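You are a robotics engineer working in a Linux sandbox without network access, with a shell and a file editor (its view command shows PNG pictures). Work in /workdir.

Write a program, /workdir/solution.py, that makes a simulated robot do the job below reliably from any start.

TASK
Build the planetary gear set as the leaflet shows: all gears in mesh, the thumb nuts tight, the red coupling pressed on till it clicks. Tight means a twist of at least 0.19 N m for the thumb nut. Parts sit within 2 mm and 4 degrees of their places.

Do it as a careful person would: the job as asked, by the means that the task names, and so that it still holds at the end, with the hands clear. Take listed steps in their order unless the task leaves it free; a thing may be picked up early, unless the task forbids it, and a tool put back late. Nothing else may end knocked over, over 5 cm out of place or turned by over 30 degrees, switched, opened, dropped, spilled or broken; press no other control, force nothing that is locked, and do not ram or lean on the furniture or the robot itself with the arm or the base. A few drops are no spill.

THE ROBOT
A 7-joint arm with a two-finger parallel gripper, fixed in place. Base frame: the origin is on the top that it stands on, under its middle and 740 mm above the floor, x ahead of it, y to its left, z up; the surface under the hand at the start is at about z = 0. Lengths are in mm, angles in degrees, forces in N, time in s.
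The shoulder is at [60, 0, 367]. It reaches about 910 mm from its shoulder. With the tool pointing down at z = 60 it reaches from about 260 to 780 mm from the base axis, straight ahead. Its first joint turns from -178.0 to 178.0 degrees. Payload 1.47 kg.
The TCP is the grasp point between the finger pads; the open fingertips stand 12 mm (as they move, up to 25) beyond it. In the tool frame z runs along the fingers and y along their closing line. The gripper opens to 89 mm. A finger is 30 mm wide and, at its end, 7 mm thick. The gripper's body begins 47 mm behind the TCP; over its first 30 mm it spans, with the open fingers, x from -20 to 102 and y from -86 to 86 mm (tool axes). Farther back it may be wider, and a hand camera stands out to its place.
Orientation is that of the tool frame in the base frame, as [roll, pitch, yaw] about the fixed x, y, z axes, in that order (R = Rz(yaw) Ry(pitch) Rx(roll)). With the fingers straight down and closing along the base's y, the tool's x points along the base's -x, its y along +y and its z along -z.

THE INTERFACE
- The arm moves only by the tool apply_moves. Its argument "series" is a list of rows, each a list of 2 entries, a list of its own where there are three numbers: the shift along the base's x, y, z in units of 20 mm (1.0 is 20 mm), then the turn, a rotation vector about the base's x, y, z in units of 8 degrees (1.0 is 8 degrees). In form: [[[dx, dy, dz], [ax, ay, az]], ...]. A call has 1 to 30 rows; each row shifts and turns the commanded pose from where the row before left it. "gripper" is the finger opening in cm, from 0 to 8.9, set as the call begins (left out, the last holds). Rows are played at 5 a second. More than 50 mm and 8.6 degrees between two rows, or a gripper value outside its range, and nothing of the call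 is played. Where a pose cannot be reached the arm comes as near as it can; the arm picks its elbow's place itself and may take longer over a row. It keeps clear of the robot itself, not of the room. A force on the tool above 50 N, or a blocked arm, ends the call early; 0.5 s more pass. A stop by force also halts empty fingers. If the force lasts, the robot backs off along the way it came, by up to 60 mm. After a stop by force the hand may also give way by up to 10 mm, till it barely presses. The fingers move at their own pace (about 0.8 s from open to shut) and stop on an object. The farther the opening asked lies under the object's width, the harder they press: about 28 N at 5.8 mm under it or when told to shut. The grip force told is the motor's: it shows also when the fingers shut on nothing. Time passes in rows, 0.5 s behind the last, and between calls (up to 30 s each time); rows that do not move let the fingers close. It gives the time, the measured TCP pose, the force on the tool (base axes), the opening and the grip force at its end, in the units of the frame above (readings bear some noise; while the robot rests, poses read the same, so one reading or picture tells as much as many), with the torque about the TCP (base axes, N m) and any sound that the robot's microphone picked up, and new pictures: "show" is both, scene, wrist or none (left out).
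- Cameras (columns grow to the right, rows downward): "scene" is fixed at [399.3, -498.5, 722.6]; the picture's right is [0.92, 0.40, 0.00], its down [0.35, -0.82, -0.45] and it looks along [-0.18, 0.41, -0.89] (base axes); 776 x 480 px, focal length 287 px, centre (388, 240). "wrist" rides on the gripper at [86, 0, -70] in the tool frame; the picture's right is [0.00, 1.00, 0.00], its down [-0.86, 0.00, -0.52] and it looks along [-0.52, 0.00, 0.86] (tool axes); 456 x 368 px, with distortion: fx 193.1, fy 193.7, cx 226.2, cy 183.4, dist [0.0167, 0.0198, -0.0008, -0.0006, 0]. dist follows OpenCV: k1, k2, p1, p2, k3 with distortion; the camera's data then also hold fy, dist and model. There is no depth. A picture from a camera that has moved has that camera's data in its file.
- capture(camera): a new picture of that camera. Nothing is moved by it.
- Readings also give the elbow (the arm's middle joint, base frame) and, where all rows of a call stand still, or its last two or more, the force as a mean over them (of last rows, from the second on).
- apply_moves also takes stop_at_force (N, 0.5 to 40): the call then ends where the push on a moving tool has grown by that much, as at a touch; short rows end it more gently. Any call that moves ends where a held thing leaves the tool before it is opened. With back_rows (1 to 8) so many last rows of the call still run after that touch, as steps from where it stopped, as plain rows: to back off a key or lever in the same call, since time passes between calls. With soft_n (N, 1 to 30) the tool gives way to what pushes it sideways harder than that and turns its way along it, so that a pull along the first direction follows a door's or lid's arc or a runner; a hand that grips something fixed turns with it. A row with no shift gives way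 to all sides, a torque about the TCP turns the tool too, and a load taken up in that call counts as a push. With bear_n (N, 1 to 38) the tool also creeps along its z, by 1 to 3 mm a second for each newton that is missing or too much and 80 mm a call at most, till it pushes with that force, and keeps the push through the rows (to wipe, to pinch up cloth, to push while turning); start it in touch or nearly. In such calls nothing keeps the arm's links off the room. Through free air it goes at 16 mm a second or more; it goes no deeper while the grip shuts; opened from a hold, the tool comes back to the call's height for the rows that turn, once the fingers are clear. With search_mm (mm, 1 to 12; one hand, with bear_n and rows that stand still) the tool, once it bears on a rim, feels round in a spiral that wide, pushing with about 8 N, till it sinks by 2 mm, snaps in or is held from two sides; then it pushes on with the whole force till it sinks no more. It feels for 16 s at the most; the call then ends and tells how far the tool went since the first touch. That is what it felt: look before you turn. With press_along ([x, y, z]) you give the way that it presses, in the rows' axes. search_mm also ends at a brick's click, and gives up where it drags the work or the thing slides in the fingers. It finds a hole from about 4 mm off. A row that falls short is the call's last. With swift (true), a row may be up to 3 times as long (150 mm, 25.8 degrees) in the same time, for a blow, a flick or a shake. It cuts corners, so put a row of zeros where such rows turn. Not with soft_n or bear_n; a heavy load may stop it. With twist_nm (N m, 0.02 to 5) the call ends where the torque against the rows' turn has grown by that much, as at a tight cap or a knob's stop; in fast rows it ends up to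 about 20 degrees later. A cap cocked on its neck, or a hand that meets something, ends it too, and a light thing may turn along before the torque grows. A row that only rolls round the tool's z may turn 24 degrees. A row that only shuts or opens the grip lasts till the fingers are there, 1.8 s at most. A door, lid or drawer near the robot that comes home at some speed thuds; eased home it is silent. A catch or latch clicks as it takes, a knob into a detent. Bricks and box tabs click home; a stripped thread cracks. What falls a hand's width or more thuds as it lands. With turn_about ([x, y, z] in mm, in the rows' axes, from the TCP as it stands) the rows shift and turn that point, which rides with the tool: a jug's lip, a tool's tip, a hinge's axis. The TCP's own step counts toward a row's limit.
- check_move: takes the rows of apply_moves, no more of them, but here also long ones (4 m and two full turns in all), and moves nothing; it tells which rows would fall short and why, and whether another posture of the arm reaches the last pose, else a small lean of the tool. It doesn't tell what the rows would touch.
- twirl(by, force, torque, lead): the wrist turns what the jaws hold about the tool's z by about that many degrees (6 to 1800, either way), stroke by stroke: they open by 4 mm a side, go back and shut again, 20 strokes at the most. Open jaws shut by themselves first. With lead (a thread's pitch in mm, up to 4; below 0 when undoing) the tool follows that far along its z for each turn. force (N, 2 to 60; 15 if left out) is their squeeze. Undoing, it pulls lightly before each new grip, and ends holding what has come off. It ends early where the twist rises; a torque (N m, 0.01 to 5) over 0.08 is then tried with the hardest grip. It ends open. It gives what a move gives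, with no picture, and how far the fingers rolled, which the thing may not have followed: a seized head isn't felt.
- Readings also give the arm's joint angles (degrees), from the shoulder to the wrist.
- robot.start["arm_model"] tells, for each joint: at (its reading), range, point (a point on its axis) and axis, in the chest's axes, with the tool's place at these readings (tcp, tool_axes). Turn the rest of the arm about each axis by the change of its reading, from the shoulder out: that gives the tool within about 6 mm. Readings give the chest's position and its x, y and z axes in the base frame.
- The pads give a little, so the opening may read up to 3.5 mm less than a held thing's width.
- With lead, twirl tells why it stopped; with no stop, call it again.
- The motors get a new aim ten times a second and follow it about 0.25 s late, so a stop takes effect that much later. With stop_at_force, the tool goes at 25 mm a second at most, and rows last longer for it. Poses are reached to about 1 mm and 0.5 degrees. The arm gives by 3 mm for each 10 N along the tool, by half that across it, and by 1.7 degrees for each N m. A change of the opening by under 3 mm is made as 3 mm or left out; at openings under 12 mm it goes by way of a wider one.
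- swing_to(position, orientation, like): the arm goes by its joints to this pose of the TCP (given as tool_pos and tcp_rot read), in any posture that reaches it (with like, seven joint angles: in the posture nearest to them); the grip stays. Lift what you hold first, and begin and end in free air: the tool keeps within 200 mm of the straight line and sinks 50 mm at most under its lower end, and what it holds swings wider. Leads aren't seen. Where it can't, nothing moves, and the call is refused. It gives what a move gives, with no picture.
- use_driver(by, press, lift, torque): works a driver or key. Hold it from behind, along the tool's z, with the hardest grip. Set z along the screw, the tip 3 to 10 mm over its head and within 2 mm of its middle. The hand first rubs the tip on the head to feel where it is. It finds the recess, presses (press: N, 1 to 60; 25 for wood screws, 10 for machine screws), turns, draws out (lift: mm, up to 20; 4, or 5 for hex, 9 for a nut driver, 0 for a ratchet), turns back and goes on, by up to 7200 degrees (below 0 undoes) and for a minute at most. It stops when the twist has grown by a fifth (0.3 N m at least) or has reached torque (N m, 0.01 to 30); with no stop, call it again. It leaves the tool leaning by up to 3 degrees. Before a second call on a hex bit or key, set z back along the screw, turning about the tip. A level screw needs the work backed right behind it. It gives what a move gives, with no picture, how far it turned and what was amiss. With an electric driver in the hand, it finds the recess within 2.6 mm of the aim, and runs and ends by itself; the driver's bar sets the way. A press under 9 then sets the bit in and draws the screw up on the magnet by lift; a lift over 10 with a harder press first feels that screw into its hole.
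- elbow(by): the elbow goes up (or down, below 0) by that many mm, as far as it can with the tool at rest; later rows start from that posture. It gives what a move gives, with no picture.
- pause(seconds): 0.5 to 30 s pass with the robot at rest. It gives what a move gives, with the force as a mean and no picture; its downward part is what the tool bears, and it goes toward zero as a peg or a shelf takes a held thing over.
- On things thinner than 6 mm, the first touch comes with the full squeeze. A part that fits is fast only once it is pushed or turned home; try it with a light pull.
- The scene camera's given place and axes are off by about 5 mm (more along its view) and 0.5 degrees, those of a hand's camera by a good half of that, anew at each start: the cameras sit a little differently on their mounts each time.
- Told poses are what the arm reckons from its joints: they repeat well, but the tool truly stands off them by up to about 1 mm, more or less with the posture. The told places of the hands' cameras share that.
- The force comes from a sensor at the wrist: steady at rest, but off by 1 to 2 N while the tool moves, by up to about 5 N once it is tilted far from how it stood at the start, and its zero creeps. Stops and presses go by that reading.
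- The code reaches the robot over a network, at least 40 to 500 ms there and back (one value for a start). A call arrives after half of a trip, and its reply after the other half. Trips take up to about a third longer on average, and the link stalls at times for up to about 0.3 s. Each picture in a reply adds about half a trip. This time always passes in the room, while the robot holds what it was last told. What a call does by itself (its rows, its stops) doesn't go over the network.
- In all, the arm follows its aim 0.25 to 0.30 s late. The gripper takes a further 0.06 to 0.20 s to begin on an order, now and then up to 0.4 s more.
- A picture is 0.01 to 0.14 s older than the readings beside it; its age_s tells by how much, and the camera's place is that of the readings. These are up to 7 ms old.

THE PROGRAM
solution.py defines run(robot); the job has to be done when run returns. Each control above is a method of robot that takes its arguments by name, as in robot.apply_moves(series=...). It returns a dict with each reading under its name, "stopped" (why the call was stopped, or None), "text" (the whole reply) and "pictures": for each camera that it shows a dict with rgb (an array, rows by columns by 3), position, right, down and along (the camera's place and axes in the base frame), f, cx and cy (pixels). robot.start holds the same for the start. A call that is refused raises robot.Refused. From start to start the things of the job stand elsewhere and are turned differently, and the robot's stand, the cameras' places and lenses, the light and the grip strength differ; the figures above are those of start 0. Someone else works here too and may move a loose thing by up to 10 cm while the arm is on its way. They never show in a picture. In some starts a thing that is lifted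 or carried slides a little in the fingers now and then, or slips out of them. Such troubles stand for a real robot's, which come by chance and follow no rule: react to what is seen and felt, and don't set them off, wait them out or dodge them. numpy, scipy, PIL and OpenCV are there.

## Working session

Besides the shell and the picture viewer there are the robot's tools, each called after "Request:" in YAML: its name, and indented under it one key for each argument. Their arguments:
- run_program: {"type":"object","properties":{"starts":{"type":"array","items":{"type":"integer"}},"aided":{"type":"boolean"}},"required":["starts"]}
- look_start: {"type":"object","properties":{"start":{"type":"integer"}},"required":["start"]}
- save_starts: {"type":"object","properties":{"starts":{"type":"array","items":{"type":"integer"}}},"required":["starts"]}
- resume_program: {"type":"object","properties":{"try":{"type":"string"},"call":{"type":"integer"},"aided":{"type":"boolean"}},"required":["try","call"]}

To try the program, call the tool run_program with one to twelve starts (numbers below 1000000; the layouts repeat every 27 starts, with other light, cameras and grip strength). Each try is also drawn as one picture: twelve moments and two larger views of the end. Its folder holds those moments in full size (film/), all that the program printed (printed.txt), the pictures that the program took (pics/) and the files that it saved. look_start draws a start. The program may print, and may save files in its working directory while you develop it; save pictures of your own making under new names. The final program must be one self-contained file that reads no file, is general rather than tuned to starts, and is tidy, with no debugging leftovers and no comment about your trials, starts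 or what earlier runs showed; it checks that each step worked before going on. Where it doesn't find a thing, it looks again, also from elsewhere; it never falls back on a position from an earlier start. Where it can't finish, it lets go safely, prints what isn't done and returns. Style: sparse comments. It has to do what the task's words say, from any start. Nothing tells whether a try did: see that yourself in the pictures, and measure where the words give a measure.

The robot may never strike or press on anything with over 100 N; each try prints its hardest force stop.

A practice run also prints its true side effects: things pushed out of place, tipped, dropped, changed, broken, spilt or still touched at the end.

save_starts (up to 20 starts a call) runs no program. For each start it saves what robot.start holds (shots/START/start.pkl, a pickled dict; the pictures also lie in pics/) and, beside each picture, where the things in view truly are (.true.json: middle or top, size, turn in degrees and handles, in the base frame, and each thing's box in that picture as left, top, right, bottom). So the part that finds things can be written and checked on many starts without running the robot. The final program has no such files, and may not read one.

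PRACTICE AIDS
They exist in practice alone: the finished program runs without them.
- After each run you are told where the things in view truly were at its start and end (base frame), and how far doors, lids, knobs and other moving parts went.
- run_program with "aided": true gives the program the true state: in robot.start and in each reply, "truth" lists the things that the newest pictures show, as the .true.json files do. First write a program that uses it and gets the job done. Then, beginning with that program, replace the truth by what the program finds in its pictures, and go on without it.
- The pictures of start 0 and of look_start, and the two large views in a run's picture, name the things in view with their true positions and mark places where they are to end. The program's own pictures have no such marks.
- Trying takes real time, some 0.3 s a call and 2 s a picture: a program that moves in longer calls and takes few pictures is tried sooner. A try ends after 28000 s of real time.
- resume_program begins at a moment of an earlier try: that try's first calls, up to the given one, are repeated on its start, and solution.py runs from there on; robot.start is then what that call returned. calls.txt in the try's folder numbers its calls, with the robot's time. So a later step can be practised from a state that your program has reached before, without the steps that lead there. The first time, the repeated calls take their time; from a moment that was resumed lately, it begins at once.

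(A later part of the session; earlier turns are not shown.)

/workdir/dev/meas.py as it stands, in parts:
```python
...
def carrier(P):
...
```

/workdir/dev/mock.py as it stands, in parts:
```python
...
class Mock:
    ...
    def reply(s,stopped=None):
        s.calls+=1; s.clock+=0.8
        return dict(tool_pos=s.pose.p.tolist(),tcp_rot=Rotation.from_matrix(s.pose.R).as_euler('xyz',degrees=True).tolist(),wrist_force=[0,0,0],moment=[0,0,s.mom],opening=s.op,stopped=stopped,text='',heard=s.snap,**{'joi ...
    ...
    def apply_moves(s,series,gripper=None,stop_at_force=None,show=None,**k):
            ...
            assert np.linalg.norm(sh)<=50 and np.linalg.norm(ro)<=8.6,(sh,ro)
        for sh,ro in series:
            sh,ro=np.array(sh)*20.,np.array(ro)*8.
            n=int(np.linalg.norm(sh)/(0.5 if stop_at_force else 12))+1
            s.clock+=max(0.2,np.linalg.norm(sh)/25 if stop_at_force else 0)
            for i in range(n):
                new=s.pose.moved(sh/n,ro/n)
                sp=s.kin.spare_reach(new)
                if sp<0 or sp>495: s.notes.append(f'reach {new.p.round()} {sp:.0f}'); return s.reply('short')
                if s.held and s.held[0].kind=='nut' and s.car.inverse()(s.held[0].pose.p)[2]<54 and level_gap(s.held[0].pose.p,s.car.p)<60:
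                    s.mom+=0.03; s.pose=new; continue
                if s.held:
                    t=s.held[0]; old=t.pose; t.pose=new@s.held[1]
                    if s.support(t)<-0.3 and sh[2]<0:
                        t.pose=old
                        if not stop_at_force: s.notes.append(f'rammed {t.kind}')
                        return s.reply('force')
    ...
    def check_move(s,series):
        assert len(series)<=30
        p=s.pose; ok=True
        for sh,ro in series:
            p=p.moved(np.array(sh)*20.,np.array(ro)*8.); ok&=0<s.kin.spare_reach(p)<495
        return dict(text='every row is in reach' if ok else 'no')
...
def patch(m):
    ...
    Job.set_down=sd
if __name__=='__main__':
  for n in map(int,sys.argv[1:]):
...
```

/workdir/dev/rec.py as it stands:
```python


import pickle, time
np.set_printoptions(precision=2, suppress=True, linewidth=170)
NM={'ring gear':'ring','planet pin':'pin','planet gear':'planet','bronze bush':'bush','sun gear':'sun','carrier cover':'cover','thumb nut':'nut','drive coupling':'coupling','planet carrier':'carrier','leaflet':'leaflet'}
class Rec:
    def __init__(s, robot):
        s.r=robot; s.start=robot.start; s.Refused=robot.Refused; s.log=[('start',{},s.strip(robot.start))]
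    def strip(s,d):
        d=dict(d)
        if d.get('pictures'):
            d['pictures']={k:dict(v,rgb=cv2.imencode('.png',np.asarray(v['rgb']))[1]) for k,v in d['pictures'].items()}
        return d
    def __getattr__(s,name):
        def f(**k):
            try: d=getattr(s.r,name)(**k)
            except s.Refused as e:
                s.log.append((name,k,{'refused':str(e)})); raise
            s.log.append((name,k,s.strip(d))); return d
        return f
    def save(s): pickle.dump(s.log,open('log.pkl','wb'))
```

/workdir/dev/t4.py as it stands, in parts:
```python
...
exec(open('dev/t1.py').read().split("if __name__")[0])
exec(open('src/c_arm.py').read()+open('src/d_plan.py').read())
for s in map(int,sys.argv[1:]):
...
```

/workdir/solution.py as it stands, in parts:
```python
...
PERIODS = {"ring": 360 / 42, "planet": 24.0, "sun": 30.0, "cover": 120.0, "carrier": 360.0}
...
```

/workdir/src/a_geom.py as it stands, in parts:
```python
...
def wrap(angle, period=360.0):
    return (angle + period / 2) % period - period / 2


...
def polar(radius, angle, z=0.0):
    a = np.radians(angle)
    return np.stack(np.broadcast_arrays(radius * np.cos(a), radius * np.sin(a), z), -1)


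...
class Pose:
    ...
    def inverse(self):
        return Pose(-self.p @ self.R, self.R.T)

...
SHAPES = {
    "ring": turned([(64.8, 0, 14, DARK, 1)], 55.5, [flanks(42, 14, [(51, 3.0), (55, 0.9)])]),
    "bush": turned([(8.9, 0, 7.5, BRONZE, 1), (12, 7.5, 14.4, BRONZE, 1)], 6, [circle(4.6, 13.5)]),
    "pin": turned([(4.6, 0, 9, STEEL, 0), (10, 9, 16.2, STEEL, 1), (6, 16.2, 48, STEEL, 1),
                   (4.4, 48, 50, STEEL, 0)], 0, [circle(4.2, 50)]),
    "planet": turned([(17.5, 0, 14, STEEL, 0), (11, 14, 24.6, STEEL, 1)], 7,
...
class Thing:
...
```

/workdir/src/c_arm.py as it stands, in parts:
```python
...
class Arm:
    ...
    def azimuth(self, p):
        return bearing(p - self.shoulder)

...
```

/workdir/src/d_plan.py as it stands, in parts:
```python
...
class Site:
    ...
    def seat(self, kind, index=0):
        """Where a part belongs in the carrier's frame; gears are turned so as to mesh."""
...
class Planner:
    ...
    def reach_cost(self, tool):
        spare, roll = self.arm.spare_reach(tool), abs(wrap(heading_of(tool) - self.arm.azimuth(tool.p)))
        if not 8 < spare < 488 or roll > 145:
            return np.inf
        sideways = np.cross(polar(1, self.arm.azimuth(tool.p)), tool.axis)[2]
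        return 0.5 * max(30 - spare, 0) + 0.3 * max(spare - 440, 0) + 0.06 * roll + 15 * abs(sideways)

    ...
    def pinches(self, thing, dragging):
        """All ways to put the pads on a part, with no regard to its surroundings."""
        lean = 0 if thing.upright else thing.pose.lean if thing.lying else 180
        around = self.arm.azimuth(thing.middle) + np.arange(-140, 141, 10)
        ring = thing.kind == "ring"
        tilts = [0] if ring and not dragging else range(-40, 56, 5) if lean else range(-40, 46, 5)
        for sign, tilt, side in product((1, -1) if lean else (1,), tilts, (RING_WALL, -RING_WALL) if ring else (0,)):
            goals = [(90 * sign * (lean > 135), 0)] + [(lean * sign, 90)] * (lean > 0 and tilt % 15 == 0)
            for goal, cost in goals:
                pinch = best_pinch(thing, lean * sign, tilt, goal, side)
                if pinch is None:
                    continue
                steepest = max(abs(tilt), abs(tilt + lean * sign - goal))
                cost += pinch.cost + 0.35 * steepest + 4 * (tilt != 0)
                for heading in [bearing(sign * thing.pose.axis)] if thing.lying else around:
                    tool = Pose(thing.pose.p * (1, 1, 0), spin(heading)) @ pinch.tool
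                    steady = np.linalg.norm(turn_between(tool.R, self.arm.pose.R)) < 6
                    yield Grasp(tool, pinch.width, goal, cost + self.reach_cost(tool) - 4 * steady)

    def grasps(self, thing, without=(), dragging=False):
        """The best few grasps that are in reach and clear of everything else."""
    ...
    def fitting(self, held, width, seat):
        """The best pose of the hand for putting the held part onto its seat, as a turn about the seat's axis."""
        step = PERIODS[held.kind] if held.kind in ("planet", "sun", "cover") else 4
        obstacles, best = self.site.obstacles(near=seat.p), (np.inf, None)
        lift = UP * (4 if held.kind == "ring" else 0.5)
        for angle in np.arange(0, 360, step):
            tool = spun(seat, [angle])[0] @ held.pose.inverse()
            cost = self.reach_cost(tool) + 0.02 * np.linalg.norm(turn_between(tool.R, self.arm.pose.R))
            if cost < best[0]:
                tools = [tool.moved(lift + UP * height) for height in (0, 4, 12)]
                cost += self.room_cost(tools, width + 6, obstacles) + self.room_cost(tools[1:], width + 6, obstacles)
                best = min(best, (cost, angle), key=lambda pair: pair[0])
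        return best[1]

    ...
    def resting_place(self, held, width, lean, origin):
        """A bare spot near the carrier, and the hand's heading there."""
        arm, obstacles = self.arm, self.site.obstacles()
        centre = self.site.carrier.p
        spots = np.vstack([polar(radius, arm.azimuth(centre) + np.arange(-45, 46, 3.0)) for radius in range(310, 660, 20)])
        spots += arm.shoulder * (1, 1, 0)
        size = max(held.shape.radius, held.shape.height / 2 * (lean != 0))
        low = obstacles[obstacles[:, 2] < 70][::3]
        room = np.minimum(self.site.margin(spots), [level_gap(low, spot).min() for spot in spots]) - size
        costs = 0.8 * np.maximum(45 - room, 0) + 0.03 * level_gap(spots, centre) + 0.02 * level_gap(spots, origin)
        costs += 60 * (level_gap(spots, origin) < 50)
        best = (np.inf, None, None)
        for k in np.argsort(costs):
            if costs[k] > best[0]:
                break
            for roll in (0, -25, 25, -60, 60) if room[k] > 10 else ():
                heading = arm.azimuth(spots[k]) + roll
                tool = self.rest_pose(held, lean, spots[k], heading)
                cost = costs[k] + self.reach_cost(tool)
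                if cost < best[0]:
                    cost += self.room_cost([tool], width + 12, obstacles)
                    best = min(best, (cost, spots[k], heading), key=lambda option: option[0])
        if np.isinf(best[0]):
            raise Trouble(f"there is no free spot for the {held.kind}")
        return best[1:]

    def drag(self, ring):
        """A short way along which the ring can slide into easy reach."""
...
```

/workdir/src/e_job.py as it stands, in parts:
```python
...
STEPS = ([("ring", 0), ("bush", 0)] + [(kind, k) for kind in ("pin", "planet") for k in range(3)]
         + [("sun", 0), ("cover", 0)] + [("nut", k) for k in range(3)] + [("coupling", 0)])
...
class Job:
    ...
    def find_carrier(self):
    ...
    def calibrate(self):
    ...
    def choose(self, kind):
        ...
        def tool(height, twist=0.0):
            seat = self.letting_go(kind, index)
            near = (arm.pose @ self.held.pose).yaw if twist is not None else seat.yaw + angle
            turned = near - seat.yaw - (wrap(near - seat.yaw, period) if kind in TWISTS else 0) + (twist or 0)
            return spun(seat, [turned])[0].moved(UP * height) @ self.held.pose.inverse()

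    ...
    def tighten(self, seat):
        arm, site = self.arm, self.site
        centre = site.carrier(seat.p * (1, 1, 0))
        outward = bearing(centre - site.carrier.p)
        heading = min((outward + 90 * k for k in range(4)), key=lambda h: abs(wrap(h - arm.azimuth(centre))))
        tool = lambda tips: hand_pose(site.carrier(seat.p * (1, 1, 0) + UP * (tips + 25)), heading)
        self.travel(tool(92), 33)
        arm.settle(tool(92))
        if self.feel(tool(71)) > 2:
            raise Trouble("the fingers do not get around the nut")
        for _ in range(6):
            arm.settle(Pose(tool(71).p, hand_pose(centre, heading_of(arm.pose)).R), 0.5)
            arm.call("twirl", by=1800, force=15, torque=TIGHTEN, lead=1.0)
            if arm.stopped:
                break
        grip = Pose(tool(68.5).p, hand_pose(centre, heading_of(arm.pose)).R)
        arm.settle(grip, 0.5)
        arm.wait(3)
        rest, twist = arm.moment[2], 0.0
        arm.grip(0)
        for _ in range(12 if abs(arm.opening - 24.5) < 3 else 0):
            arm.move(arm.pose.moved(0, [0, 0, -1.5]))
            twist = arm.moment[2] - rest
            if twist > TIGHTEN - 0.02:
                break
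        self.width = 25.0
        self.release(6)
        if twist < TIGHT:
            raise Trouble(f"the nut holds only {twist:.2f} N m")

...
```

```bash
cd /workdir; python3 - <<'E'
p='src/d_plan.py'; s=open(p).read()
s=s.replace('''        spots = np.vstack([polar(radius, arm.azimuth(centre) + np.arange(-45, 46, 3.0)) for radius in range(310, 660, 20)])
''','''        # A lying part is easiest to raise when it is well out and its top points to the base.
        lying = lean % 180 != 0
        rolls = (135, -135, 115, -115) if lying and lean > 0 else (0, -25, 25, -60, 60)
        spots = np.vstack([polar(radius, arm.azimuth(centre) + np.arange(-45, 46, 3.0))
                           for radius in range(470 if lying else 310, 660, 20)])
''')
s=s.replace("for roll in (0, -25, 25, -60, 60) if room[k] > 10 else ():","for roll in rolls if room[k] > 10 else ():")
s=s.replace('''        step = PERIODS[held.kind] if held.kind in ("planet", "sun", "cover") else 4
''','''        if held.pose.lean < 158:
            return None
        step = PERIODS[held.kind] if held.kind in ("planet", "sun", "cover") else 4
''')
s=s.replace("range(-40, 56, 5) if lean","range(-45, 61, 5) if lean")
open(p,'w').write(s)
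E
(timeout 570 python3 dev/mock.py 10 0 1 2 3 4 5 6 7 9 11 12 2>&1 | grep -v "is built") > /tmp/a.txt & (timeout 570 python3 dev/mock.py 13 14 15 16 17 19 21 22 23 24 25 26 2>&1 | grep -v "is built") > /tmp/b.txt; wait; cat /tmp/a.txt /tmp/b.txt
```

```text
== 10 14
   cpu 20 clock 1117 calls 377 pics 83: bush r106 cost 40 tilt 35 lean 0>0; setdown bush; pin r777 cost 9 tilt 25 lean 0>0; setdown pin; planet r767 cost 21 tilt 25 lean 0>0; setdown planet; sun r629 cost 83 tilt 0 lean 104>104; setdown sun; sun r650 cost 36 tilt 35 lean 104>0; cover r263 cost 13 tilt 10 lean 0>0; cover hits stand at [157. 240.  90.]; nut r805 cost 16 tilt 35 lean 0>0; setdown nut
== 0 14
   cpu 15 clock 1027 calls 325 pics 71: planet r749 cost 19 tilt 15 lean 0>0; sun r777 cost 4 tilt 25 lean 0>0; setdown sun; cover r151 cost 23 tilt 25 lean 0>0; setdown cover
== 1 14
   cpu 15 clock 1053 calls 338 pics 74: pin r780 cost 9 tilt 25 lean 0>0; setdown pin; planet r769 cost 21 tilt 25 lean 0>0; setdown planet; nut r705 cost 4 tilt 5 lean 0>0; coupling r172 cost 18 tilt 30 lean 0>0; setdown coupling
== 2 14
   cpu 13 clock 1033 calls 325 pics 71: planet r115 cost 26 tilt 35 lean 0>0; setdown planet; sun r195 cost 2 tilt 20 lean 0>0; coupling r797 cost 12 tilt 35 lean 0>0; setdown coupling
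== 3 14
   cpu 14 clock 1029 calls 325 pics 71: sun r220 cost 0 tilt 15 lean 0>0; cover r789 cost 24 tilt 30 lean 0>0; setdown cover; coupling r769 cost 8 tilt 25 lean 0>0; setdown coupling
== 4 13
bush: no bush was found
bush: no bush was found
bush: no bush was found
bush: no bush was found
bush: no bush was found
bush: no bush was found
Stopped: the bush could not be fitted. Not done: bush, pin, pin, pin, planet, planet, planet, sun, cover, nut, nut, nut, coupling
   cpu 7 clock 366 calls 230 pics 103: 
== 5 14
   cpu 15 clock 1035 calls 325 pics 71: bush r114 cost 37 tilt 35 lean 0>0; setdown bush; pin r715 cost 2 tilt 5 lean 0>0; planet r770 cost 21 tilt 25 lean 0>0; setdown planet; sun r728 cost -2 tilt 10 lean 0>0; cover r219 cost 16 tilt 15 lean 0>0
== 6 14
   cpu 14 clock 1014 calls 312 pics 68: planet r222 cost 16 tilt 15 lean 0>0; cover r792 cost 25 tilt 30 lean 0>0; setdown cover
== 7 14
   cpu 15 clock 1052 calls 334 pics 72: ring r778 cost 11 tilt 25 lean 0>0 drag; pin r221 cost 4 tilt 15 lean 0>0; planet r141 cost 26 tilt 35 lean 0>0; setdown planet; cover r726 cost 19 tilt 10 lean 0>0; setdown cover
== 9 14
   cpu 13 clock 994 calls 299 pics 65: pin r195 cost 6 tilt 20 lean 0>0; cover r762 cost 20 tilt 20 lean 0>0
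== 11 14
Stopped: the ring could not be fitted. Not done: ring, bush, pin, pin, pin, planet, planet, planet, sun, cover, nut, nut, nut, coupling
   cpu 29 clock 479 calls 337 pics 83: cover r198 cost 25 tilt 20 lean 0>0; cover hits stand at [173. 162.  91.]; setdown cover
== 12 14
   cpu 14 clock 1017 calls 312 pics 68: bush r154 cost 35 tilt 25 lean 0>0; setdown bush; planet r755 cost 19 tilt 20 lean 0>0; nut r722 cost 63 tilt 10 lean 0>0; nut r766 cost 10 tilt 20 lean 0>0
== 13 14
   cpu 15 clock 1016 calls 312 pics 68: bush r223 cost 23 tilt 10 lean 0>0; setdown bush; pin r766 cost 6 tilt 20 lean 0>0; sun r771 cost 2 tilt 20 lean 0>0
== 14 14
   cpu 18 clock 1055 calls 338 pics 74: planet r147 cost 35 tilt 35 lean 0>0; setdown planet; nut r212 cost 7 tilt 15 lean 0>0; nut r162 cost 12 tilt 25 lean 0>0; setdown nut; coupling r771 cost 8 tilt 25 lean 0>0; setdown coupling
== 15 14
   cpu 14 clock 1015 calls 312 pics 68: pin r188 cost 6 tilt 20 lean 0>0; coupling r809 cost 15 tilt 40 lean 0>0; setdown coupling
== 16 14
   cpu 13 clock 1020 calls 312 pics 68: pin r227 cost 2 tilt 10 lean 0>0; sun r186 cost 3 tilt 20 lean 0>0; cover r821 cost 30 tilt 45 lean 0>0; setdown cover
== 17 14
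   cpu 14 clock 1021 calls 312 pics 68: pin r196 cost 6 tilt 20 lean 0>0; pin r194 cost 6 tilt 20 lean 0>0; planet r190 cost 21 tilt 20 lean 0>0; cover r810 cost 28 tilt 40 lean 0>0; setdown cover
== 19 14
   cpu 14 clock 1022 calls 312 pics 68: pin r234 cost 1 tilt 10 lean 0>0; pin r195 cost 6 tilt 20 lean 0>0; sun r214 cost 0 tilt 15 lean 0>0; cover r783 cost 24 tilt 25 lean 0>0; setdown cover
== 21 14
   cpu 14 clock 1027 calls 325 pics 71: cover r807 cost 28 tilt 35 lean 0>0; setdown cover; nut r216 cost 7 tilt 15 lean 0>0; nut r208 cost 7 tilt 15 lean 0>0; coupling r805 cost 14 tilt 40 lean 0>0; setdown coupling
== 22 14
   cpu 15 clock 1039 calls 325 pics 71: bush r768 cost 35 tilt 20 lean 0>0; setdown bush; pin r330 cost 37 tilt 55 lean 97>0; pin hits planet at [ 223. -269.   32.]; setdown pin; sun r225 cost 0 tilt 15 lean 0>0; nut r219 cost 6 tilt 10 lean 0>0
== 23 13
coupling: no coupling was found
coupling: no coupling was found
coupling: no coupling was found
coupling: no coupling was found
coupling: no coupling was found
coupling: no coupling was found
Stopped: the coupling could not be fitted. Not done: coupling
   cpu 19 clock 1318 calls 503 pics 159: bush r802 cost 43 tilt 35 lean 0>0; setdown bush; pin r223 cost 3 tilt 10 lean 0>0; sun r212 cost 0 tilt 15 lean 0>0; cover r736 cost 16 tilt 15 lean 0>0; setdown cover; nut r162 cost 12 tilt 25 lean 0>0; setdown nut
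== 24 14
   cpu 14 clock 1018 calls 312 pics 68: pin r228 cost 2 tilt 10 lean 0>0; planet r217 cost 16 tilt 15 lean 0>0; cover r831 cost 35 tilt 45 lean 0>0; setdown cover; coupling r733 cost 4 tilt 10 lean 0>0
== 25 14
   cpu 16 clock 1037 calls 325 pics 71: planet r194 cost 21 tilt 20 lean 0>0; sun r223 cost 0 tilt 15 lean 0>0; cover r794 cost 59 tilt 45 lean 0>0; setdown cover; coupling r793 cost 12 tilt 35 lean 0>0; setdown coupling
== 26 14
   cpu 14 clock 1016 calls 312 pics 68: pin r718 cost 2 tilt 10 lean 0>0; sun r733 cost -0 tilt 10 lean 0>0; nut r735 cost 7 tilt 15 lean 0>0; coupling r187 cost 19 tilt 25 lean 0>0; setdown coupling
```

```bash
cd /workdir; cat > /tmp/d.py <<'E'
import sys; sys.argv=['x']
exec(open('dev/mock.py').read().split("if __name__")[0])
m=Mock(11); patch(m); j=Job(m); j.find_carrier(); j.calibrate()
r=j.choose('ring'); print(r.pose.p,j.arm.radius(r.middle),m.car.p,m.leaf)
for t in j.site.loose: print(t.kind,t.pose.p,end='; ')
print(j.planner.grasps(r)); print([(g.tool.p,g.tool.lean,g.cost) for g in j.planner.grasps(r,dragging=True)]); print(j.planner.drag(r))
for o in j.site.loose:
    g=j.planner.grasps(r,[o]); 
    if g: print(o.kind,[(x.tool.p,round(x.cost)) for x in g],j.planner.reach_cost(g[0].tool))
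E
python3 /tmp/d.py
```

```text
[227. -16.   0.] 167.58484418347624 [434.  80.   0.] {'name': 'leaflet', 'centre': [490.0, 372.0, 133.0], 'size': [420.0, 193.0, 265.0], 'yaw': 0.0, 'tilt': 0, 'foot_top_z': [0.0, 265.0], 'box': [298, 125, 424, 223]}
ring [227. -16.   0.]; pin [802. -50.   0.]; planet [685.  84.   0.]; pin [569.  70.   0.]; planet [544. -48.   0.]; pin [779.  51.   0.]; planet [716. -57.   0.]; bush [655. 197.   0.]; sun [841.  47.   0.]; cover [174. 162.   0.]; nut [ 459. -110.    0.]; nut [617. -62.   0.]; nut [610.   9.   0.]; coupling [458. -49.   0.]; [Grasp(tool=Pose(p=array([283.63, -11.59,  25.69]), R=array([[ 0.08, -1.  ,  0.  ],
       [-1.  , -0.08,  0.  ],
       [ 0.  ,  0.  , -1.  ]])), width=15.7, lean=0, cost=np.float64(12.286469517490255), opening=29.7, hover=Pose(p=array([283.63, -11.59,  55.69]), R=array([[ 0.08, -1.  ,  0.  ],
       [-1.  , -0.08,  0.  ],
       [ 0.  ,  0.  , -1.  ]]))), Grasp(tool=Pose(p=array([281.72, -31.22,  25.69]), R=array([[ 0.27,  0.96,  0.  ],
       [ 0.96, -0.27,  0.  ],
       [ 0.  ,  0.  , -1.  ]])), width=15.7, lean=0, cost=np.float64(12.286469517490255), opening=29.7, hover=Pose(p=array([281.72, -31.22,  55.69]), R=array([[ 0.27,  0.96,  0.  ],
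       [ 0.96, -0.27,  0.  ],
       [ 0.  ,  0.  , -1.  ]]))), Grasp(tool=Pose(p=array([283.53, -21.49,  25.69]), R=array([[-0.1, -1. ,  0. ],
       [-1. ,  0.1,  0. ],
       [ 0. ,  0. , -1. ]])), width=15.7, lean=0, cost=np.float64(12.571665235991508), opening=29.7, hover=Pose(p=array([283.53, -21.49,  55.69]), R=array([[-0.1, -1. ,  0. ],
       [-1. ,  0.1,  0. ],
       [ 0. ,  0. , -1. ]]))), Grasp(tool=Pose(p=array([283.53, -21.49,  25.69]), R=array([[ 0.1,  1. ,  0. ],
       [ 1. , -0.1,  0. ],
       [ 0. ,  0. , -1. ]])), width=15.7, lean=0, cost=np.float64(12.571665235991508), opening=29.7, hover=Pose(p=array([283.53, -21.49,  55.69]), R=array([[ 0.1,  1. ,  0. ],
       [ 1. , -0.1,  0. ],
       [ 0. ,  0. , -1. ]]))), Grasp(tool=Pose(p=array([281.72, -31.22,  25.69]), R=array([[-0.27, -0.96,  0.  ],
       [-0.96,  0.27,  0.  ],
       [ 0.  ,  0.  , -1.  ]])), width=15.7, lean=0, cost=np.float64(13.183275465992557), opening=29.7, hover=Pose(p=array([281.72, -31.22,  55.69]), R=array([[-0.27, -0.96,  0.  ],
       [-0.96,  0.27,  0.  ],
       [ 0.  ,  0.  , -1.  ]]))), Grasp(tool=Pose(p=array([283.63, -11.59,  25.69]), R=array([[-0.08,  1.  ,  0.  ],
       [ 1.  ,  0.08,  0.  ],
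       [ 0.  ,  0.  , -1.  ]])), width=15.7, lean=0, cost=np.float64(13.183275465992557), opening=29.7, hover=Pose(p=array([283.63, -11.59,  55.69]), R=array([[-0.08,  1.  ,  0.  ],
       [ 1.  ,  0.08,  0.  ],
       [ 0.  ,  0.  , -1.  ]])))]
[(array([283.63, -11.59,  25.69]), 180.0, np.float64(12.286469517490255)), (array([281.72, -31.22,  25.69]), 180.0, np.float64(12.286469517490255)), (array([283.53, -21.49,  25.69]), 180.0, np.float64(12.571665235991508)), (array([283.53, -21.49,  25.69]), 180.0, np.float64(12.571665235991508)), (array([281.72, -31.22,  25.69]), 180.0, np.float64(13.183275465992557)), (array([283.63, -11.59,  25.69]), 180.0, np.float64(13.183275465992557))]
[ 72.44 -19.41   0.  ]
ring [(array([283.63, -11.59,  25.69]), 12), (array([281.72, -31.22,  25.69]), 12), (array([283.53, -21.49,  25.69]), 13), (array([283.53, -21.49,  25.69]), 13), (array([281.72, -31.22,  25.69]), 13), (array([283.63, -11.59,  25.69]), 13)] 14.886469517490255
pin [(array([283.63, -11.59,  25.69]), 12), (array([281.72, -31.22,  25.69]), 12), (array([283.53, -21.49,  25.69]), 13), (array([283.53, -21.49,  25.69]), 13), (array([281.72, -31.22,  25.69]), 13), (array([283.63, -11.59,  25.69]), 13)] 14.886469517490255
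planet [(array([283.63, -11.59,  25.69]), 12), (array([281.72, -31.22,  25.69]), 12), (array([283.53, -21.49,  25.69]), 13), (array([283.53, -21.49,  25.69]), 13), (array([281.72, -31.22,  25.69]), 13), (array([283.63, -11.59,  25.69]), 13)] 14.886469517490255
pin [(array([283.63, -11.59,  25.69]), 12), (array([281.72, -31.22,  25.69]), 12), (array([283.53, -21.49,  25.69]), 13), (array([283.53, -21.49,  25.69]), 13), (array([281.72, -31.22,  25.69]), 13), (array([283.63, -11.59,  25.69]), 13)] 14.886469517490255
planet [(array([283.63, -11.59,  25.69]), 12), (array([281.72, -31.22,  25.69]), 12), (array([283.53, -21.49,  25.69]), 13), (array([283.53, -21.49,  25.69]), 13), (array([281.72, -31.22,  25.69]), 13), (array([283.63, -11.59,  25.69]), 13)] 14.886469517490255
pin [(array([283.63, -11.59,  25.69]), 12), (array([281.72, -31.22,  25.69]), 12), (array([283.53, -21.49,  25.69]), 13), (array([283.53, -21.49,  25.69]), 13), (array([281.72, -31.22,  25.69]), 13), (array([283.63, -11.59,  25.69]), 13)] 14.886469517490255
planet [(array([283.63, -11.59,  25.69]), 12), (array([281.72, -31.22,  25.69]), 12), (array([283.53, -21.49,  25.69]), 13), (array([283.53, -21.49,  25.69]), 13), (array([281.72, -31.22,  25.69]), 13), (array([283.63, -11.59,  25.69]), 13)] 14.886469517490255
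bush [(array([283.63, -11.59,  25.69]), 12), (array([281.72, -31.22,  25.69]), 12), (array([283.53, -21.49,  25.69]), 13), (array([283.53, -21.49,  25.69]), 13), (array([281.72, -31.22,  25.69]), 13), (array([283.63, -11.59,  25.69]), 13)] 14.886469517490255
sun [(array([283.63, -11.59,  25.69]), 12), (array([281.72, -31.22,  25.69]), 12), (array([283.53, -21.49,  25.69]), 13), (array([283.53, -21.49,  25.69]), 13), (array([281.72, -31.22,  25.69]), 13), (array([283.63, -11.59,  25.69]), 13)] 14.886469517490255
cover [(array([283.63, -11.59,  25.69]), 12), (array([281.72, -31.22,  25.69]), 12), (array([283.53, -21.49,  25.69]), 13), (array([283.53, -21.49,  25.69]), 13), (array([281.72, -31.22,  25.69]), 13), (array([283.63, -11.59,  25.69]), 13)] 14.886469517490255
nut [(array([283.63, -11.59,  25.69]), 12), (array([281.72, -31.22,  25.69]), 12), (array([283.53, -21.49,  25.69]), 13), (array([283.53, -21.49,  25.69]), 13), (array([281.72, -31.22,  25.69]), 13), (array([283.63, -11.59,  25.69]), 13)] 14.886469517490255
nut [(array([283.63, -11.59,  25.69]), 12), (array([281.72, -31.22,  25.69]), 12), (array([283.53, -21.49,  25.69]), 13), (array([283.53, -21.49,  25.69]), 13), (array([281.72, -31.22,  25.69]), 13), (array([283.63, -11.59,  25.69]), 13)] 14.886469517490255
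nut [(array([283.63, -11.59,  25.69]), 12), (array([281.72, -31.22,  25.69]), 12), (array([283.53, -21.49,  25.69]), 13), (array([283.53, -21.49,  25.69]), 13), (array([281.72, -31.22,  25.69]), 13), (array([283.63, -11.59,  25.69]), 13)] 14.886469517490255
coupling [(array([283.63, -11.59,  25.69]), 12), (array([281.72, -31.22,  25.69]), 12), (array([283.53, -21.49,  25.69]), 13), (array([283.53, -21.49,  25.69]), 13), (array([281.72, -31.22,  25.69]), 13), (array([283.63, -11.59,  25.69]), 13)] 14.886469517490255
```

View /workdir/shots/11/pics/000_scene.png

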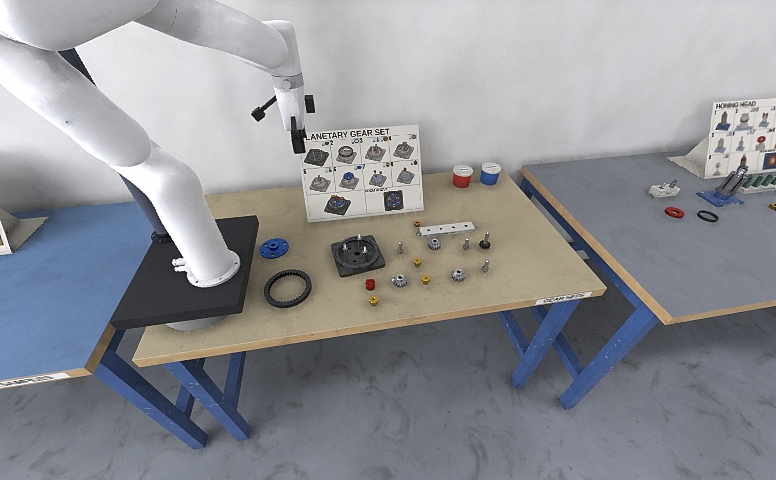

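```bash
cd /workdir; sed -i 's/sp<0 or sp>495/sp<0 or sp>508/; s/spare_reach(p)<495/spare_reach(p)<508/' dev/mock.py
sed -i 's/twist = arm.moment\[2\] - rest/twist = abs(arm.moment[2] - rest)/' src/e_job.py
cat > dev/aid.py <<'E'

import traceback, base64, zlib
NOTES=[]; STATES=[]; STATE=None
_run=run
def run(robot):
    rec=Rec(robot)
    def note(*a): NOTES.append(f"{len(rec.log)-1} t{rec.log[-1][2].get('clock',0):.0f} "+' '.join(str(np.round(x,2)) if isinstance(x,(float,np.floating,np.ndarray)) else str(x) for x in a))
    def truth():
        for m,k,d in rec.log[::-1]:
            if d.get('truth'): return d['truth']
        return []
    def err(kind,pose):
        c=pose([0,0,SHAPES[kind].height/2]); T=[t for t in truth() if NM.get(t['name'])==kind]
        if not T: return 'notruth'
        t=min(T,key=lambda t:np.linalg.norm(c-t['centre']))
        return f"err{np.round(c-t['centre'],1)} lean {pose.lean:.1f}/{t['tilt']}"+(f" dyaw {wrap(pose.yaw-t['yaw'],PERIODS[kind]):.1f}" if kind in PERIODS else '')
    def wrapm(cls,name,after):
        old=getattr(cls,name)
        def f(self,*a,**k):
            r=old(self,*a,**k); after(self,r,*a,**k); return r
        setattr(cls,name,f)
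    G=globals(); last=[0]
    es=G['edge_scores']
    def es2(*a):
        r=es(*a); last[0]=float(r.max()); return r
    G['edge_scores']=es2
    ap=G['appraise']
    def ap2(views,thing,reach):
        r=ap(views,thing,reach)
        if reach==6: note('sight',thing.kind,r.score,'edge',last[0],'moved',r.pose.p-thing.pose.p,err(r.kind,r.pose))
        return r
    G['appraise']=ap2
    if not hasattr(Job,'_w'):
        Job._w=1
        wrapm(Job,'place_carrier',lambda j,r,t:note('place_carrier',r,last[0],err('carrier',j.site.carrier)))
        wrapm(Job,'calibrate',lambda j,r:note('calib',j.arm.mount,last[0],err('carrier',j.site.carrier)))
        wrapm(Job,'survey',lambda j,r,*a:note('survey',len(j.site.loose),'; '.join(f'{t.kind} {t.score:.2f} {t.pose.p.round()} {t.pose.lean:.0f}' for t in j.site.loose)))
        wrapm(Job,'track',lambda j,r,v:note('track',r,j.site.carrier.p,j.site.carrier.yaw))
        wrapm(Job,'match',lambda j,r,v,p:note(' match',p.kind,r.score,err(p.kind,j.site.carrier@r.pose)))
        wrapm(Job,'watch_hold',lambda j,r,v:note('hold',j.held.kind,j.held.score,j.held.pose.p,err(j.held.kind,v.tool@j.held.pose)))
        wrapm(Job,'grasp',lambda j,r,t,*a:note('GRASP',t.kind,t.pose.p,'tilt',180-r.tool.lean,'cost',r.cost,'op',j.arm.opening,'gf',j.arm.reply['grip_force'],'off',j.arm.pose.p-r.tool.p,'q',j.arm.joints.round()))
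        wrapm(Job,'feel',lambda j,r,g,*a:note(' feel left',r,'side',(j.arm.pose.p-g.p)[:2],'F',j.arm.force,bool(j.arm.stopped)))
        wrapm(Job,'insert',lambda j,r,k,i,a:note('INSERT',k,i,r,'foot',j.site.carrier.inverse()((j.arm.pose@j.held.pose).p)-j.site.seat(k,i).p*(1,1,0),'q',j.arm.joints.round()))
        wrapm(Job,'set_down',lambda j,r,l:note('SETDOWN',l,j.site.loose[-1].pose.p))
        def oncall(a,r,name,**k):
            if name!='apply_moves' or 'bear_n' in k: note('  call',name,{x:y for x,y in k.items() if x not in('series','like','position','orientation')},a.pose.p,'|',a.stopped,'|',[l for l in a.reply['text'].split('\n') if l.split(':')[0] not in KNOWN])
            elif a.stopped and 'as much as was asked' not in a.stopped: note('  STOP',a.pose.p,a.stopped[:150])
            if a.reply.get('heard'): note('  HEARD',a.reply['heard'])
        wrapm(Arm,'call',oncall)
        oldrec=Job.recover
        def recov(j): note('RECOVER',traceback.format_exc().strip().split('\n')[-1]); oldrec(j)
        Job.recover=recov
        oldfit=Job.fit
        def fit(j,k,i):
            P=lambda t:(t.kind,t.pose.p,t.pose.R,t.score)
            STATES.append(dict(call=len(rec.log)-1,kind=k,index=i,mount=j.arm.mount,carrier=(j.site.carrier.p,j.site.carrier.R),built=[P(t) for t in j.site.built],loose=[P(t) for t in j.site.loose],surveyed=j.surveyed,margins=zlib.compress(np.clip(j.site.margins,-120,120).astype(np.int8).tobytes()),start={k:v for k,v in j.start.items() if k not in('pictures','truth')}))
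            note('==== fit',k,i); return oldfit(j,k,i)
        Job.fit=fit
    if STATE:
        st=pickle.loads(base64.b64decode(STATE)); now=rec.start; rec.start=st['start']
        def build(j):
            j.arm.note(now); j.arm.mount=st['mount']; j.site.carrier=Pose(*st['carrier']); T=lambda t:Thing(t[0],Pose(t[1],t[2]),t[3])
            j.site.built=[T(t) for t in st['built']]; j.site.loose=[T(t) for t in st['loose']]; j.surveyed=st['surveyed']
            j.site.margins=np.frombuffer(zlib.decompress(st['margins']),np.int8).reshape(j.site.margins.shape).astype(np.float32)
            for k,i in STEPS[len(j.site.built):st.get('upto')]: j.step(k,i)
        Job.build=build
    try: _run(rec)
    except Exception: print(traceback.format_exc()[-700:]); note(traceback.format_exc())
    finally:
        rec.save(); open('notes.txt','w').write('\n'.join(NOTES)); pickle.dump(STATES,open('states.pkl','wb'))
KNOWN='stopped text clock tool_pos tcp_rot wrist_force moment opening grip_force elbow pictures truth'.split()+['joint angles','chest position','chest axes','mean force','stops so far','joints allow a turn about the tool\'s z of']
E
cat > dev/build.sh <<'E'
#!/bin/bash
# dev/build.sh [final]
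cd /workdir; cat src/a_geom.py src/b_vision.py src/c_arm.py src/d_plan.py src/e_job.py > solution.py
[ "$1" = final ] || cat dev/rec.py dev/aid.py >> solution.py
python3 -c "import solution"
E
chmod +x dev/build.sh; dev/build.sh
```

```text
(no output)
```

Request:
run_program:
  starts: [18,11,8,20]
  aided: true

```text
start 18: the program ran to its end; ended at 8 s after 4 calls; force stops 0; side effects: none; picture: runs/013_start18/film.png
truly, at the start (base frame, mm): planet carrier middle [503.0, -112.0, 32.0], turned -102.0 degrees; ring gear middle [315.0, -205.0, 7.0], turned 0.0 degrees; planet pin middle [526.0, 12.0, 25.0], turned -14.0 degrees; planet gear middle [628.0, -307.0, 12.0], turned 160.0 degrees; planet pin middle [435.0, 18.0, 25.0], turned 49.0 degrees; planet gear middle [431.0, -253.0, 12.0], turned -154.0 degrees; planet pin middle [640.0, -133.0, 25.0], turned -33.0 degrees; planet gear middle [637.0, -207.0, 12.0], turned 70.0 degrees; bronze bush middle [414.0, -314.0, 7.0], turned -54.0 degrees; sun gear middle [769.0, 65.0, 35.0], turned 168.0 degrees; carrier cover middle [329.0, -70.0, 9.0], turned 4.0 degrees; thumb nut middle [659.0, 3.0, 12.0], turned 152.0 degrees; thumb nut middle [704.0, -204.0, 12.0], turned 122.0 degrees; thumb nut middle [759.0, -269.0, 12.0], turned 23.0 degrees; drive coupling middle [196.0, -269.0, 13.0], turned 149.0 degrees
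truly, at the end (base frame, mm): planet carrier middle [503.0, -112.0, 32.0], turned -102.0 degrees; ring gear middle [315.0, -205.0, 7.0], turned 0.0 degrees; planet pin middle [526.0, 12.0, 25.0], turned -14.0 degrees; planet gear middle [628.0, -307.0, 12.0], turned 160.0 degrees; planet pin middle [435.0, 18.0, 25.0], turned 49.0 degrees; planet gear middle [431.0, -253.0, 12.0], turned -154.0 degrees; planet pin middle [640.0, -133.0, 25.0], turned -33.0 degrees; planet gear middle [637.0, -207.0, 12.0], turned 70.0 degrees; bronze bush middle [414.0, -314.0, 7.0], turned -54.0 degrees; sun gear middle [769.0, 65.0, 35.0], turned 168.0 degrees; carrier cover middle [329.0, -70.0, 9.0], turned 4.0 degrees; thumb nut middle [659.0, 3.0, 12.0], turned 152.0 degrees; thumb nut middle [704.0, -204.0, 12.0], turned 122.0 degrees; thumb nut middle [759.0, -269.0, 12.0], turned 23.0 degrees; drive coupling middle [196.0, -269.0, 13.0], turned 149.0 degrees; leaflet middle [462.0, 171.0, 133.0], turned -7.0 degrees
line 1565, in run
    job.build()
    ~~~~~~~~~^^
  File "solution.py", line 1552, in build
    self.find_carrier() if attempt == 0 else self.place_carrier(range(0, 360, 3))
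    ~~~~~~~~~~~~~~~~~^^
  File "solution.py", line 1166, in find_carrier
    if self.place_carrier(range(0, 360, 3)):
       ~~~~~~~~~~~~~~~~~~^^^^^^^^^^^^^^^^^^
  File "solution.py", line 1610, in f
    r=old(self,*a,**k); after(self,r,*a,**k); return r
  File "solution.py", line 1178, in place_carrier
    for centre in [spot] * (level_gap(spot, site.carrier.p) < 150) + [site.carrier.p]:
                  ~~~~~~~^~~~~~~~~~~~~~~~~~~~~~~~~~~~~~~~~~~~~~~~~
TypeError: can't multiply sequence by non-int of type 'numpy.bool'

start 11: the program ran to its end; ended at 7 s after 4 calls; force stops 0; side effects: none; picture: runs/013_start11/film.png
truly, at the start (base frame, mm): planet carrier middle [434.0, 80.0, 32.0], turned -81.0 degrees; ring gear middle [227.0, -16.0, 7.0], turned 158.0 degrees; planet pin middle [802.0, -50.0, 25.0], turned -130.0 degrees; planet gear middle [685.0, 84.0, 12.0], turned 31.0 degrees; planet pin middle [569.0, 70.0, 25.0], turned -21.0 degrees; planet gear middle [544.0, -48.0, 12.0], turned -148.0 degrees; planet pin middle [779.0, 51.0, 25.0], turned 57.0 degrees; planet gear middle [716.0, -57.0, 12.0], turned -132.0 degrees; bronze bush middle [655.0, 197.0, 7.0], turned 129.0 degrees; sun gear middle [841.0, 47.0, 35.0], turned 96.0 degrees; carrier cover middle [174.0, 162.0, 9.0], turned 176.0 degrees; thumb nut middle [459.0, -110.0, 12.0], turned -149.0 degrees; thumb nut middle [617.0, -62.0, 12.0], turned -148.0 degrees; thumb nut middle [610.0, 9.0, 12.0], turned -159.0 degrees; drive coupling middle [458.0, -49.0, 13.0], turned 149.0 degrees; leaflet middle [490.0, 372.0, 133.0], turned 0.0 degrees
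truly, at the end (base frame, mm): planet carrier middle [434.0, 80.0, 32.0], turned -81.0 degrees; ring gear middle [227.0, -16.0, 7.0], turned 158.0 degrees; planet pin middle [802.0, -50.0, 25.0], turned -130.0 degrees; planet gear middle [685.0, 84.0, 12.0], turned 31.0 degrees; planet pin middle [569.0, 70.0, 25.0], turned -21.0 degrees; planet gear middle [544.0, -48.0, 12.0], turned -148.0 degrees; planet pin middle [779.0, 51.0, 25.0], turned 57.0 degrees; planet gear middle [716.0, -57.0, 12.0], turned -132.0 degrees; bronze bush middle [655.0, 197.0, 7.0], turned 129.0 degrees; sun gear middle [841.0, 47.0, 35.0], turned 96.0 degrees; carrier cover middle [174.0, 162.0, 9.0], turned 176.0 degrees; thumb nut middle [459.0, -110.0, 12.0], turned -149.0 degrees; thumb nut middle [617.0, -62.0, 12.0], turned -148.0 degrees; thumb nut middle [610.0, 9.0, 12.0], turned -159.0 degrees; drive coupling middle [458.0, -49.0, 13.0], turned 149.0 degrees; leaflet middle [490.0, 372.0, 133.0], turned 0.0 degrees
line 1565, in run
    job.build()
    ~~~~~~~~~^^
  File "solution.py", line 1552, in build
    self.find_carrier() if attempt == 0 else self.place_carrier(range(0, 360, 3))
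    ~~~~~~~~~~~~~~~~~^^
  File "solution.py", line 1166, in find_carrier
    if self.place_carrier(range(0, 360, 3)):
       ~~~~~~~~~~~~~~~~~~^^^^^^^^^^^^^^^^^^
  File "solution.py", line 1610, in f
    r=old(self,*a,**k); after(self,r,*a,**k); return r
  File "solution.py", line 1178, in place_carrier
    for centre in [spot] * (level_gap(spot, site.carrier.p) < 150) + [site.carrier.p]:
                  ~~~~~~~^~~~~~~~~~~~~~~~~~~~~~~~~~~~~~~~~~~~~~~~~
TypeError: can't multiply sequence by non-int of type 'numpy.bool'

start 8: the program ran to its end; ended at 8 s after 4 calls; force stops 0; side effects: none; picture: runs/013_start8/film.png
truly, at the start (base frame, mm): planet carrier middle [491.0, 33.0, 32.0], turned -162.0 degrees; ring gear middle [834.0, -31.0, 7.0], turned -14.0 degrees; planet pin middle [264.0, 154.0, 25.0], turned 60.0 degrees; planet gear middle [355.0, 116.0, 12.0], turned 80.0 degrees; planet pin middle [250.0, -86.0, 25.0], turned 147.0 degrees; planet gear middle [372.0, 194.0, 12.0], turned -58.0 degrees; planet pin middle [351.0, 64.0, 25.0], turned -95.0 degrees; planet gear middle [182.0, 25.0, 12.0], turned -178.0 degrees; bronze bush middle [708.0, 27.0, 7.0], turned 168.0 degrees; sun gear middle [448.0, -103.0, 35.0], turned -80.0 degrees; carrier cover middle [483.0, 200.0, 9.0], turned 8.0 degrees; thumb nut middle [209.0, 179.0, 12.0], turned -17.0 degrees; thumb nut middle [266.0, 49.0, 12.0], turned -112.0 degrees; thumb nut middle [363.0, -66.0, 12.0], turned 101.0 degrees; drive coupling middle [642.0, 190.0, 13.0], turned 166.0 degrees; leaflet middle [440.0, -282.0, 133.0], turned -175.0 degrees
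truly, at the end (base frame, mm): planet carrier middle [491.0, 33.0, 32.0], turned -162.0 degrees; ring gear middle [834.0, -31.0, 7.0], turned -14.0 degrees; planet pin middle [264.0, 154.0, 25.0], turned 60.0 degrees; planet gear middle [355.0, 116.0, 12.0], turned 80.0 degrees; planet pin middle [250.0, -86.0, 25.0], turned 147.0 degrees; planet gear middle [372.0, 194.0, 12.0], turned -58.0 degrees; planet pin middle [351.0, 64.0, 25.0], turned -95.0 degrees; planet gear middle [182.0, 25.0, 12.0], turned -178.0 degrees; bronze bush middle [708.0, 27.0, 7.0], turned 168.0 degrees; sun gear middle [448.0, -103.0, 35.0], turned -80.0 degrees; carrier cover middle [483.0, 200.0, 9.0], turned 8.0 degrees; thumb nut middle [209.0, 179.0, 12.0], turned -17.0 degrees; thumb nut middle [266.0, 49.0, 12.0], turned -112.0 degrees; thumb nut middle [363.0, -66.0, 12.0], turned 101.0 degrees; drive coupling middle [642.0, 190.0, 13.0], turned 166.0 degrees; leaflet middle [440.0, -282.0, 133.0], turned -175.0 degrees
line 1565, in run
    job.build()
    ~~~~~~~~~^^
  File "solution.py", line 1552, in build
    self.find_carrier() if attempt == 0 else self.place_carrier(range(0, 360, 3))
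    ~~~~~~~~~~~~~~~~~^^
  File "solution.py", line 1166, in find_carrier
    if self.place_carrier(range(0, 360, 3)):
       ~~~~~~~~~~~~~~~~~~^^^^^^^^^^^^^^^^^^
  File "solution.py", line 1610, in f
    r=old(self,*a,**k); after(self,r,*a,**k); return r
  File "solution.py", line 1178, in place_carrier
    for centre in [spot] * (level_gap(spot, site.carrier.p) < 150) + [site.carrier.p]:
                  ~~~~~~~^~~~~~~~~~~~~~~~~~~~~~~~~~~~~~~~~~~~~~~~~
TypeError: can't multiply sequence by non-int of type 'numpy.bool'

start 20: the program ran to its end; ended at 8 s after 4 calls; force stops 0; side effects: none; picture: runs/013_start20/film.png
truly, at the start (base frame, mm): planet carrier middle [491.0, 42.0, 32.0], turned 178.0 degrees; ring gear middle [673.0, 6.0, 7.0], turned -110.0 degrees; planet pin middle [505.0, 165.0, 25.0], turned 132.0 degrees; planet gear middle [291.0, 124.0, 12.0], turned -15.0 degrees; planet pin middle [158.0, 19.0, 25.0], turned 26.0 degrees; planet gear middle [406.0, 222.0, 12.0], turned -114.0 degrees; planet pin middle [378.0, -85.0, 25.0], turned -18.0 degrees; planet gear middle [303.0, -103.0, 12.0], turned 29.0 degrees; bronze bush middle [320.0, 29.0, 7.0], turned -3.0 degrees; sun gear middle [248.0, 31.0, 35.0], turned -34.0 degrees; carrier cover middle [846.0, 52.0, 9.0], turned -180.0 degrees; thumb nut middle [436.0, -106.0, 12.0], turned -171.0 degrees; thumb nut middle [607.0, 138.0, 12.0], turned 147.0 degrees; thumb nut middle [245.0, 181.0, 12.0], turned 1.0 degrees; drive coupling middle [651.0, 193.0, 13.0], turned 30.0 degrees
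truly, at the end (base frame, mm): planet carrier middle [491.0, 42.0, 32.0], turned 178.0 degrees; ring gear middle [673.0, 6.0, 7.0], turned -110.0 degrees; planet pin middle [505.0, 165.0, 25.0], turned 132.0 degrees; planet gear middle [291.0, 124.0, 12.0], turned -15.0 degrees; planet pin middle [158.0, 19.0, 25.0], turned 26.0 degrees; planet gear middle [406.0, 222.0, 12.0], turned -114.0 degrees; planet pin middle [378.0, -85.0, 25.0], turned -18.0 degrees; planet gear middle [303.0, -103.0, 12.0], turned 29.0 degrees; bronze bush middle [320.0, 29.0, 7.0], turned -3.0 degrees; sun gear middle [248.0, 31.0, 35.0], turned -34.0 degrees; carrier cover middle [846.0, 52.0, 9.0], turned -180.0 degrees; thumb nut middle [436.0, -106.0, 12.0], turned -171.0 degrees; thumb nut middle [607.0, 138.0, 12.0], turned 147.0 degrees; thumb nut middle [245.0, 181.0, 12.0], turned 1.0 degrees; drive coupling middle [651.0, 193.0, 13.0], turned 30.0 degrees; leaflet middle [432.0, -283.0, 133.0], turned -174.0 degrees
line 1565, in run
    job.build()
    ~~~~~~~~~^^
  File "solution.py", line 1552, in build
    self.find_carrier() if attempt == 0 else self.place_carrier(range(0, 360, 3))
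    ~~~~~~~~~~~~~~~~~^^
  File "solution.py", line 1166, in find_carrier
    if self.place_carrier(range(0, 360, 3)):
       ~~~~~~~~~~~~~~~~~~^^^^^^^^^^^^^^^^^^
  File "solution.py", line 1610, in f
    r=old(self,*a,**k); after(self,r,*a,**k); return r
  File "solution.py", line 1178, in place_carrier
    for centre in [spot] * (level_gap(spot, site.carrier.p) < 150) + [site.carrier.p]:
                  ~~~~~~~^~~~~~~~~~~~~~~~~~~~~~~~~~~~~~~~~~~~~~~~~
TypeError: can't multiply sequence by non-int of type 'numpy.bool'
```

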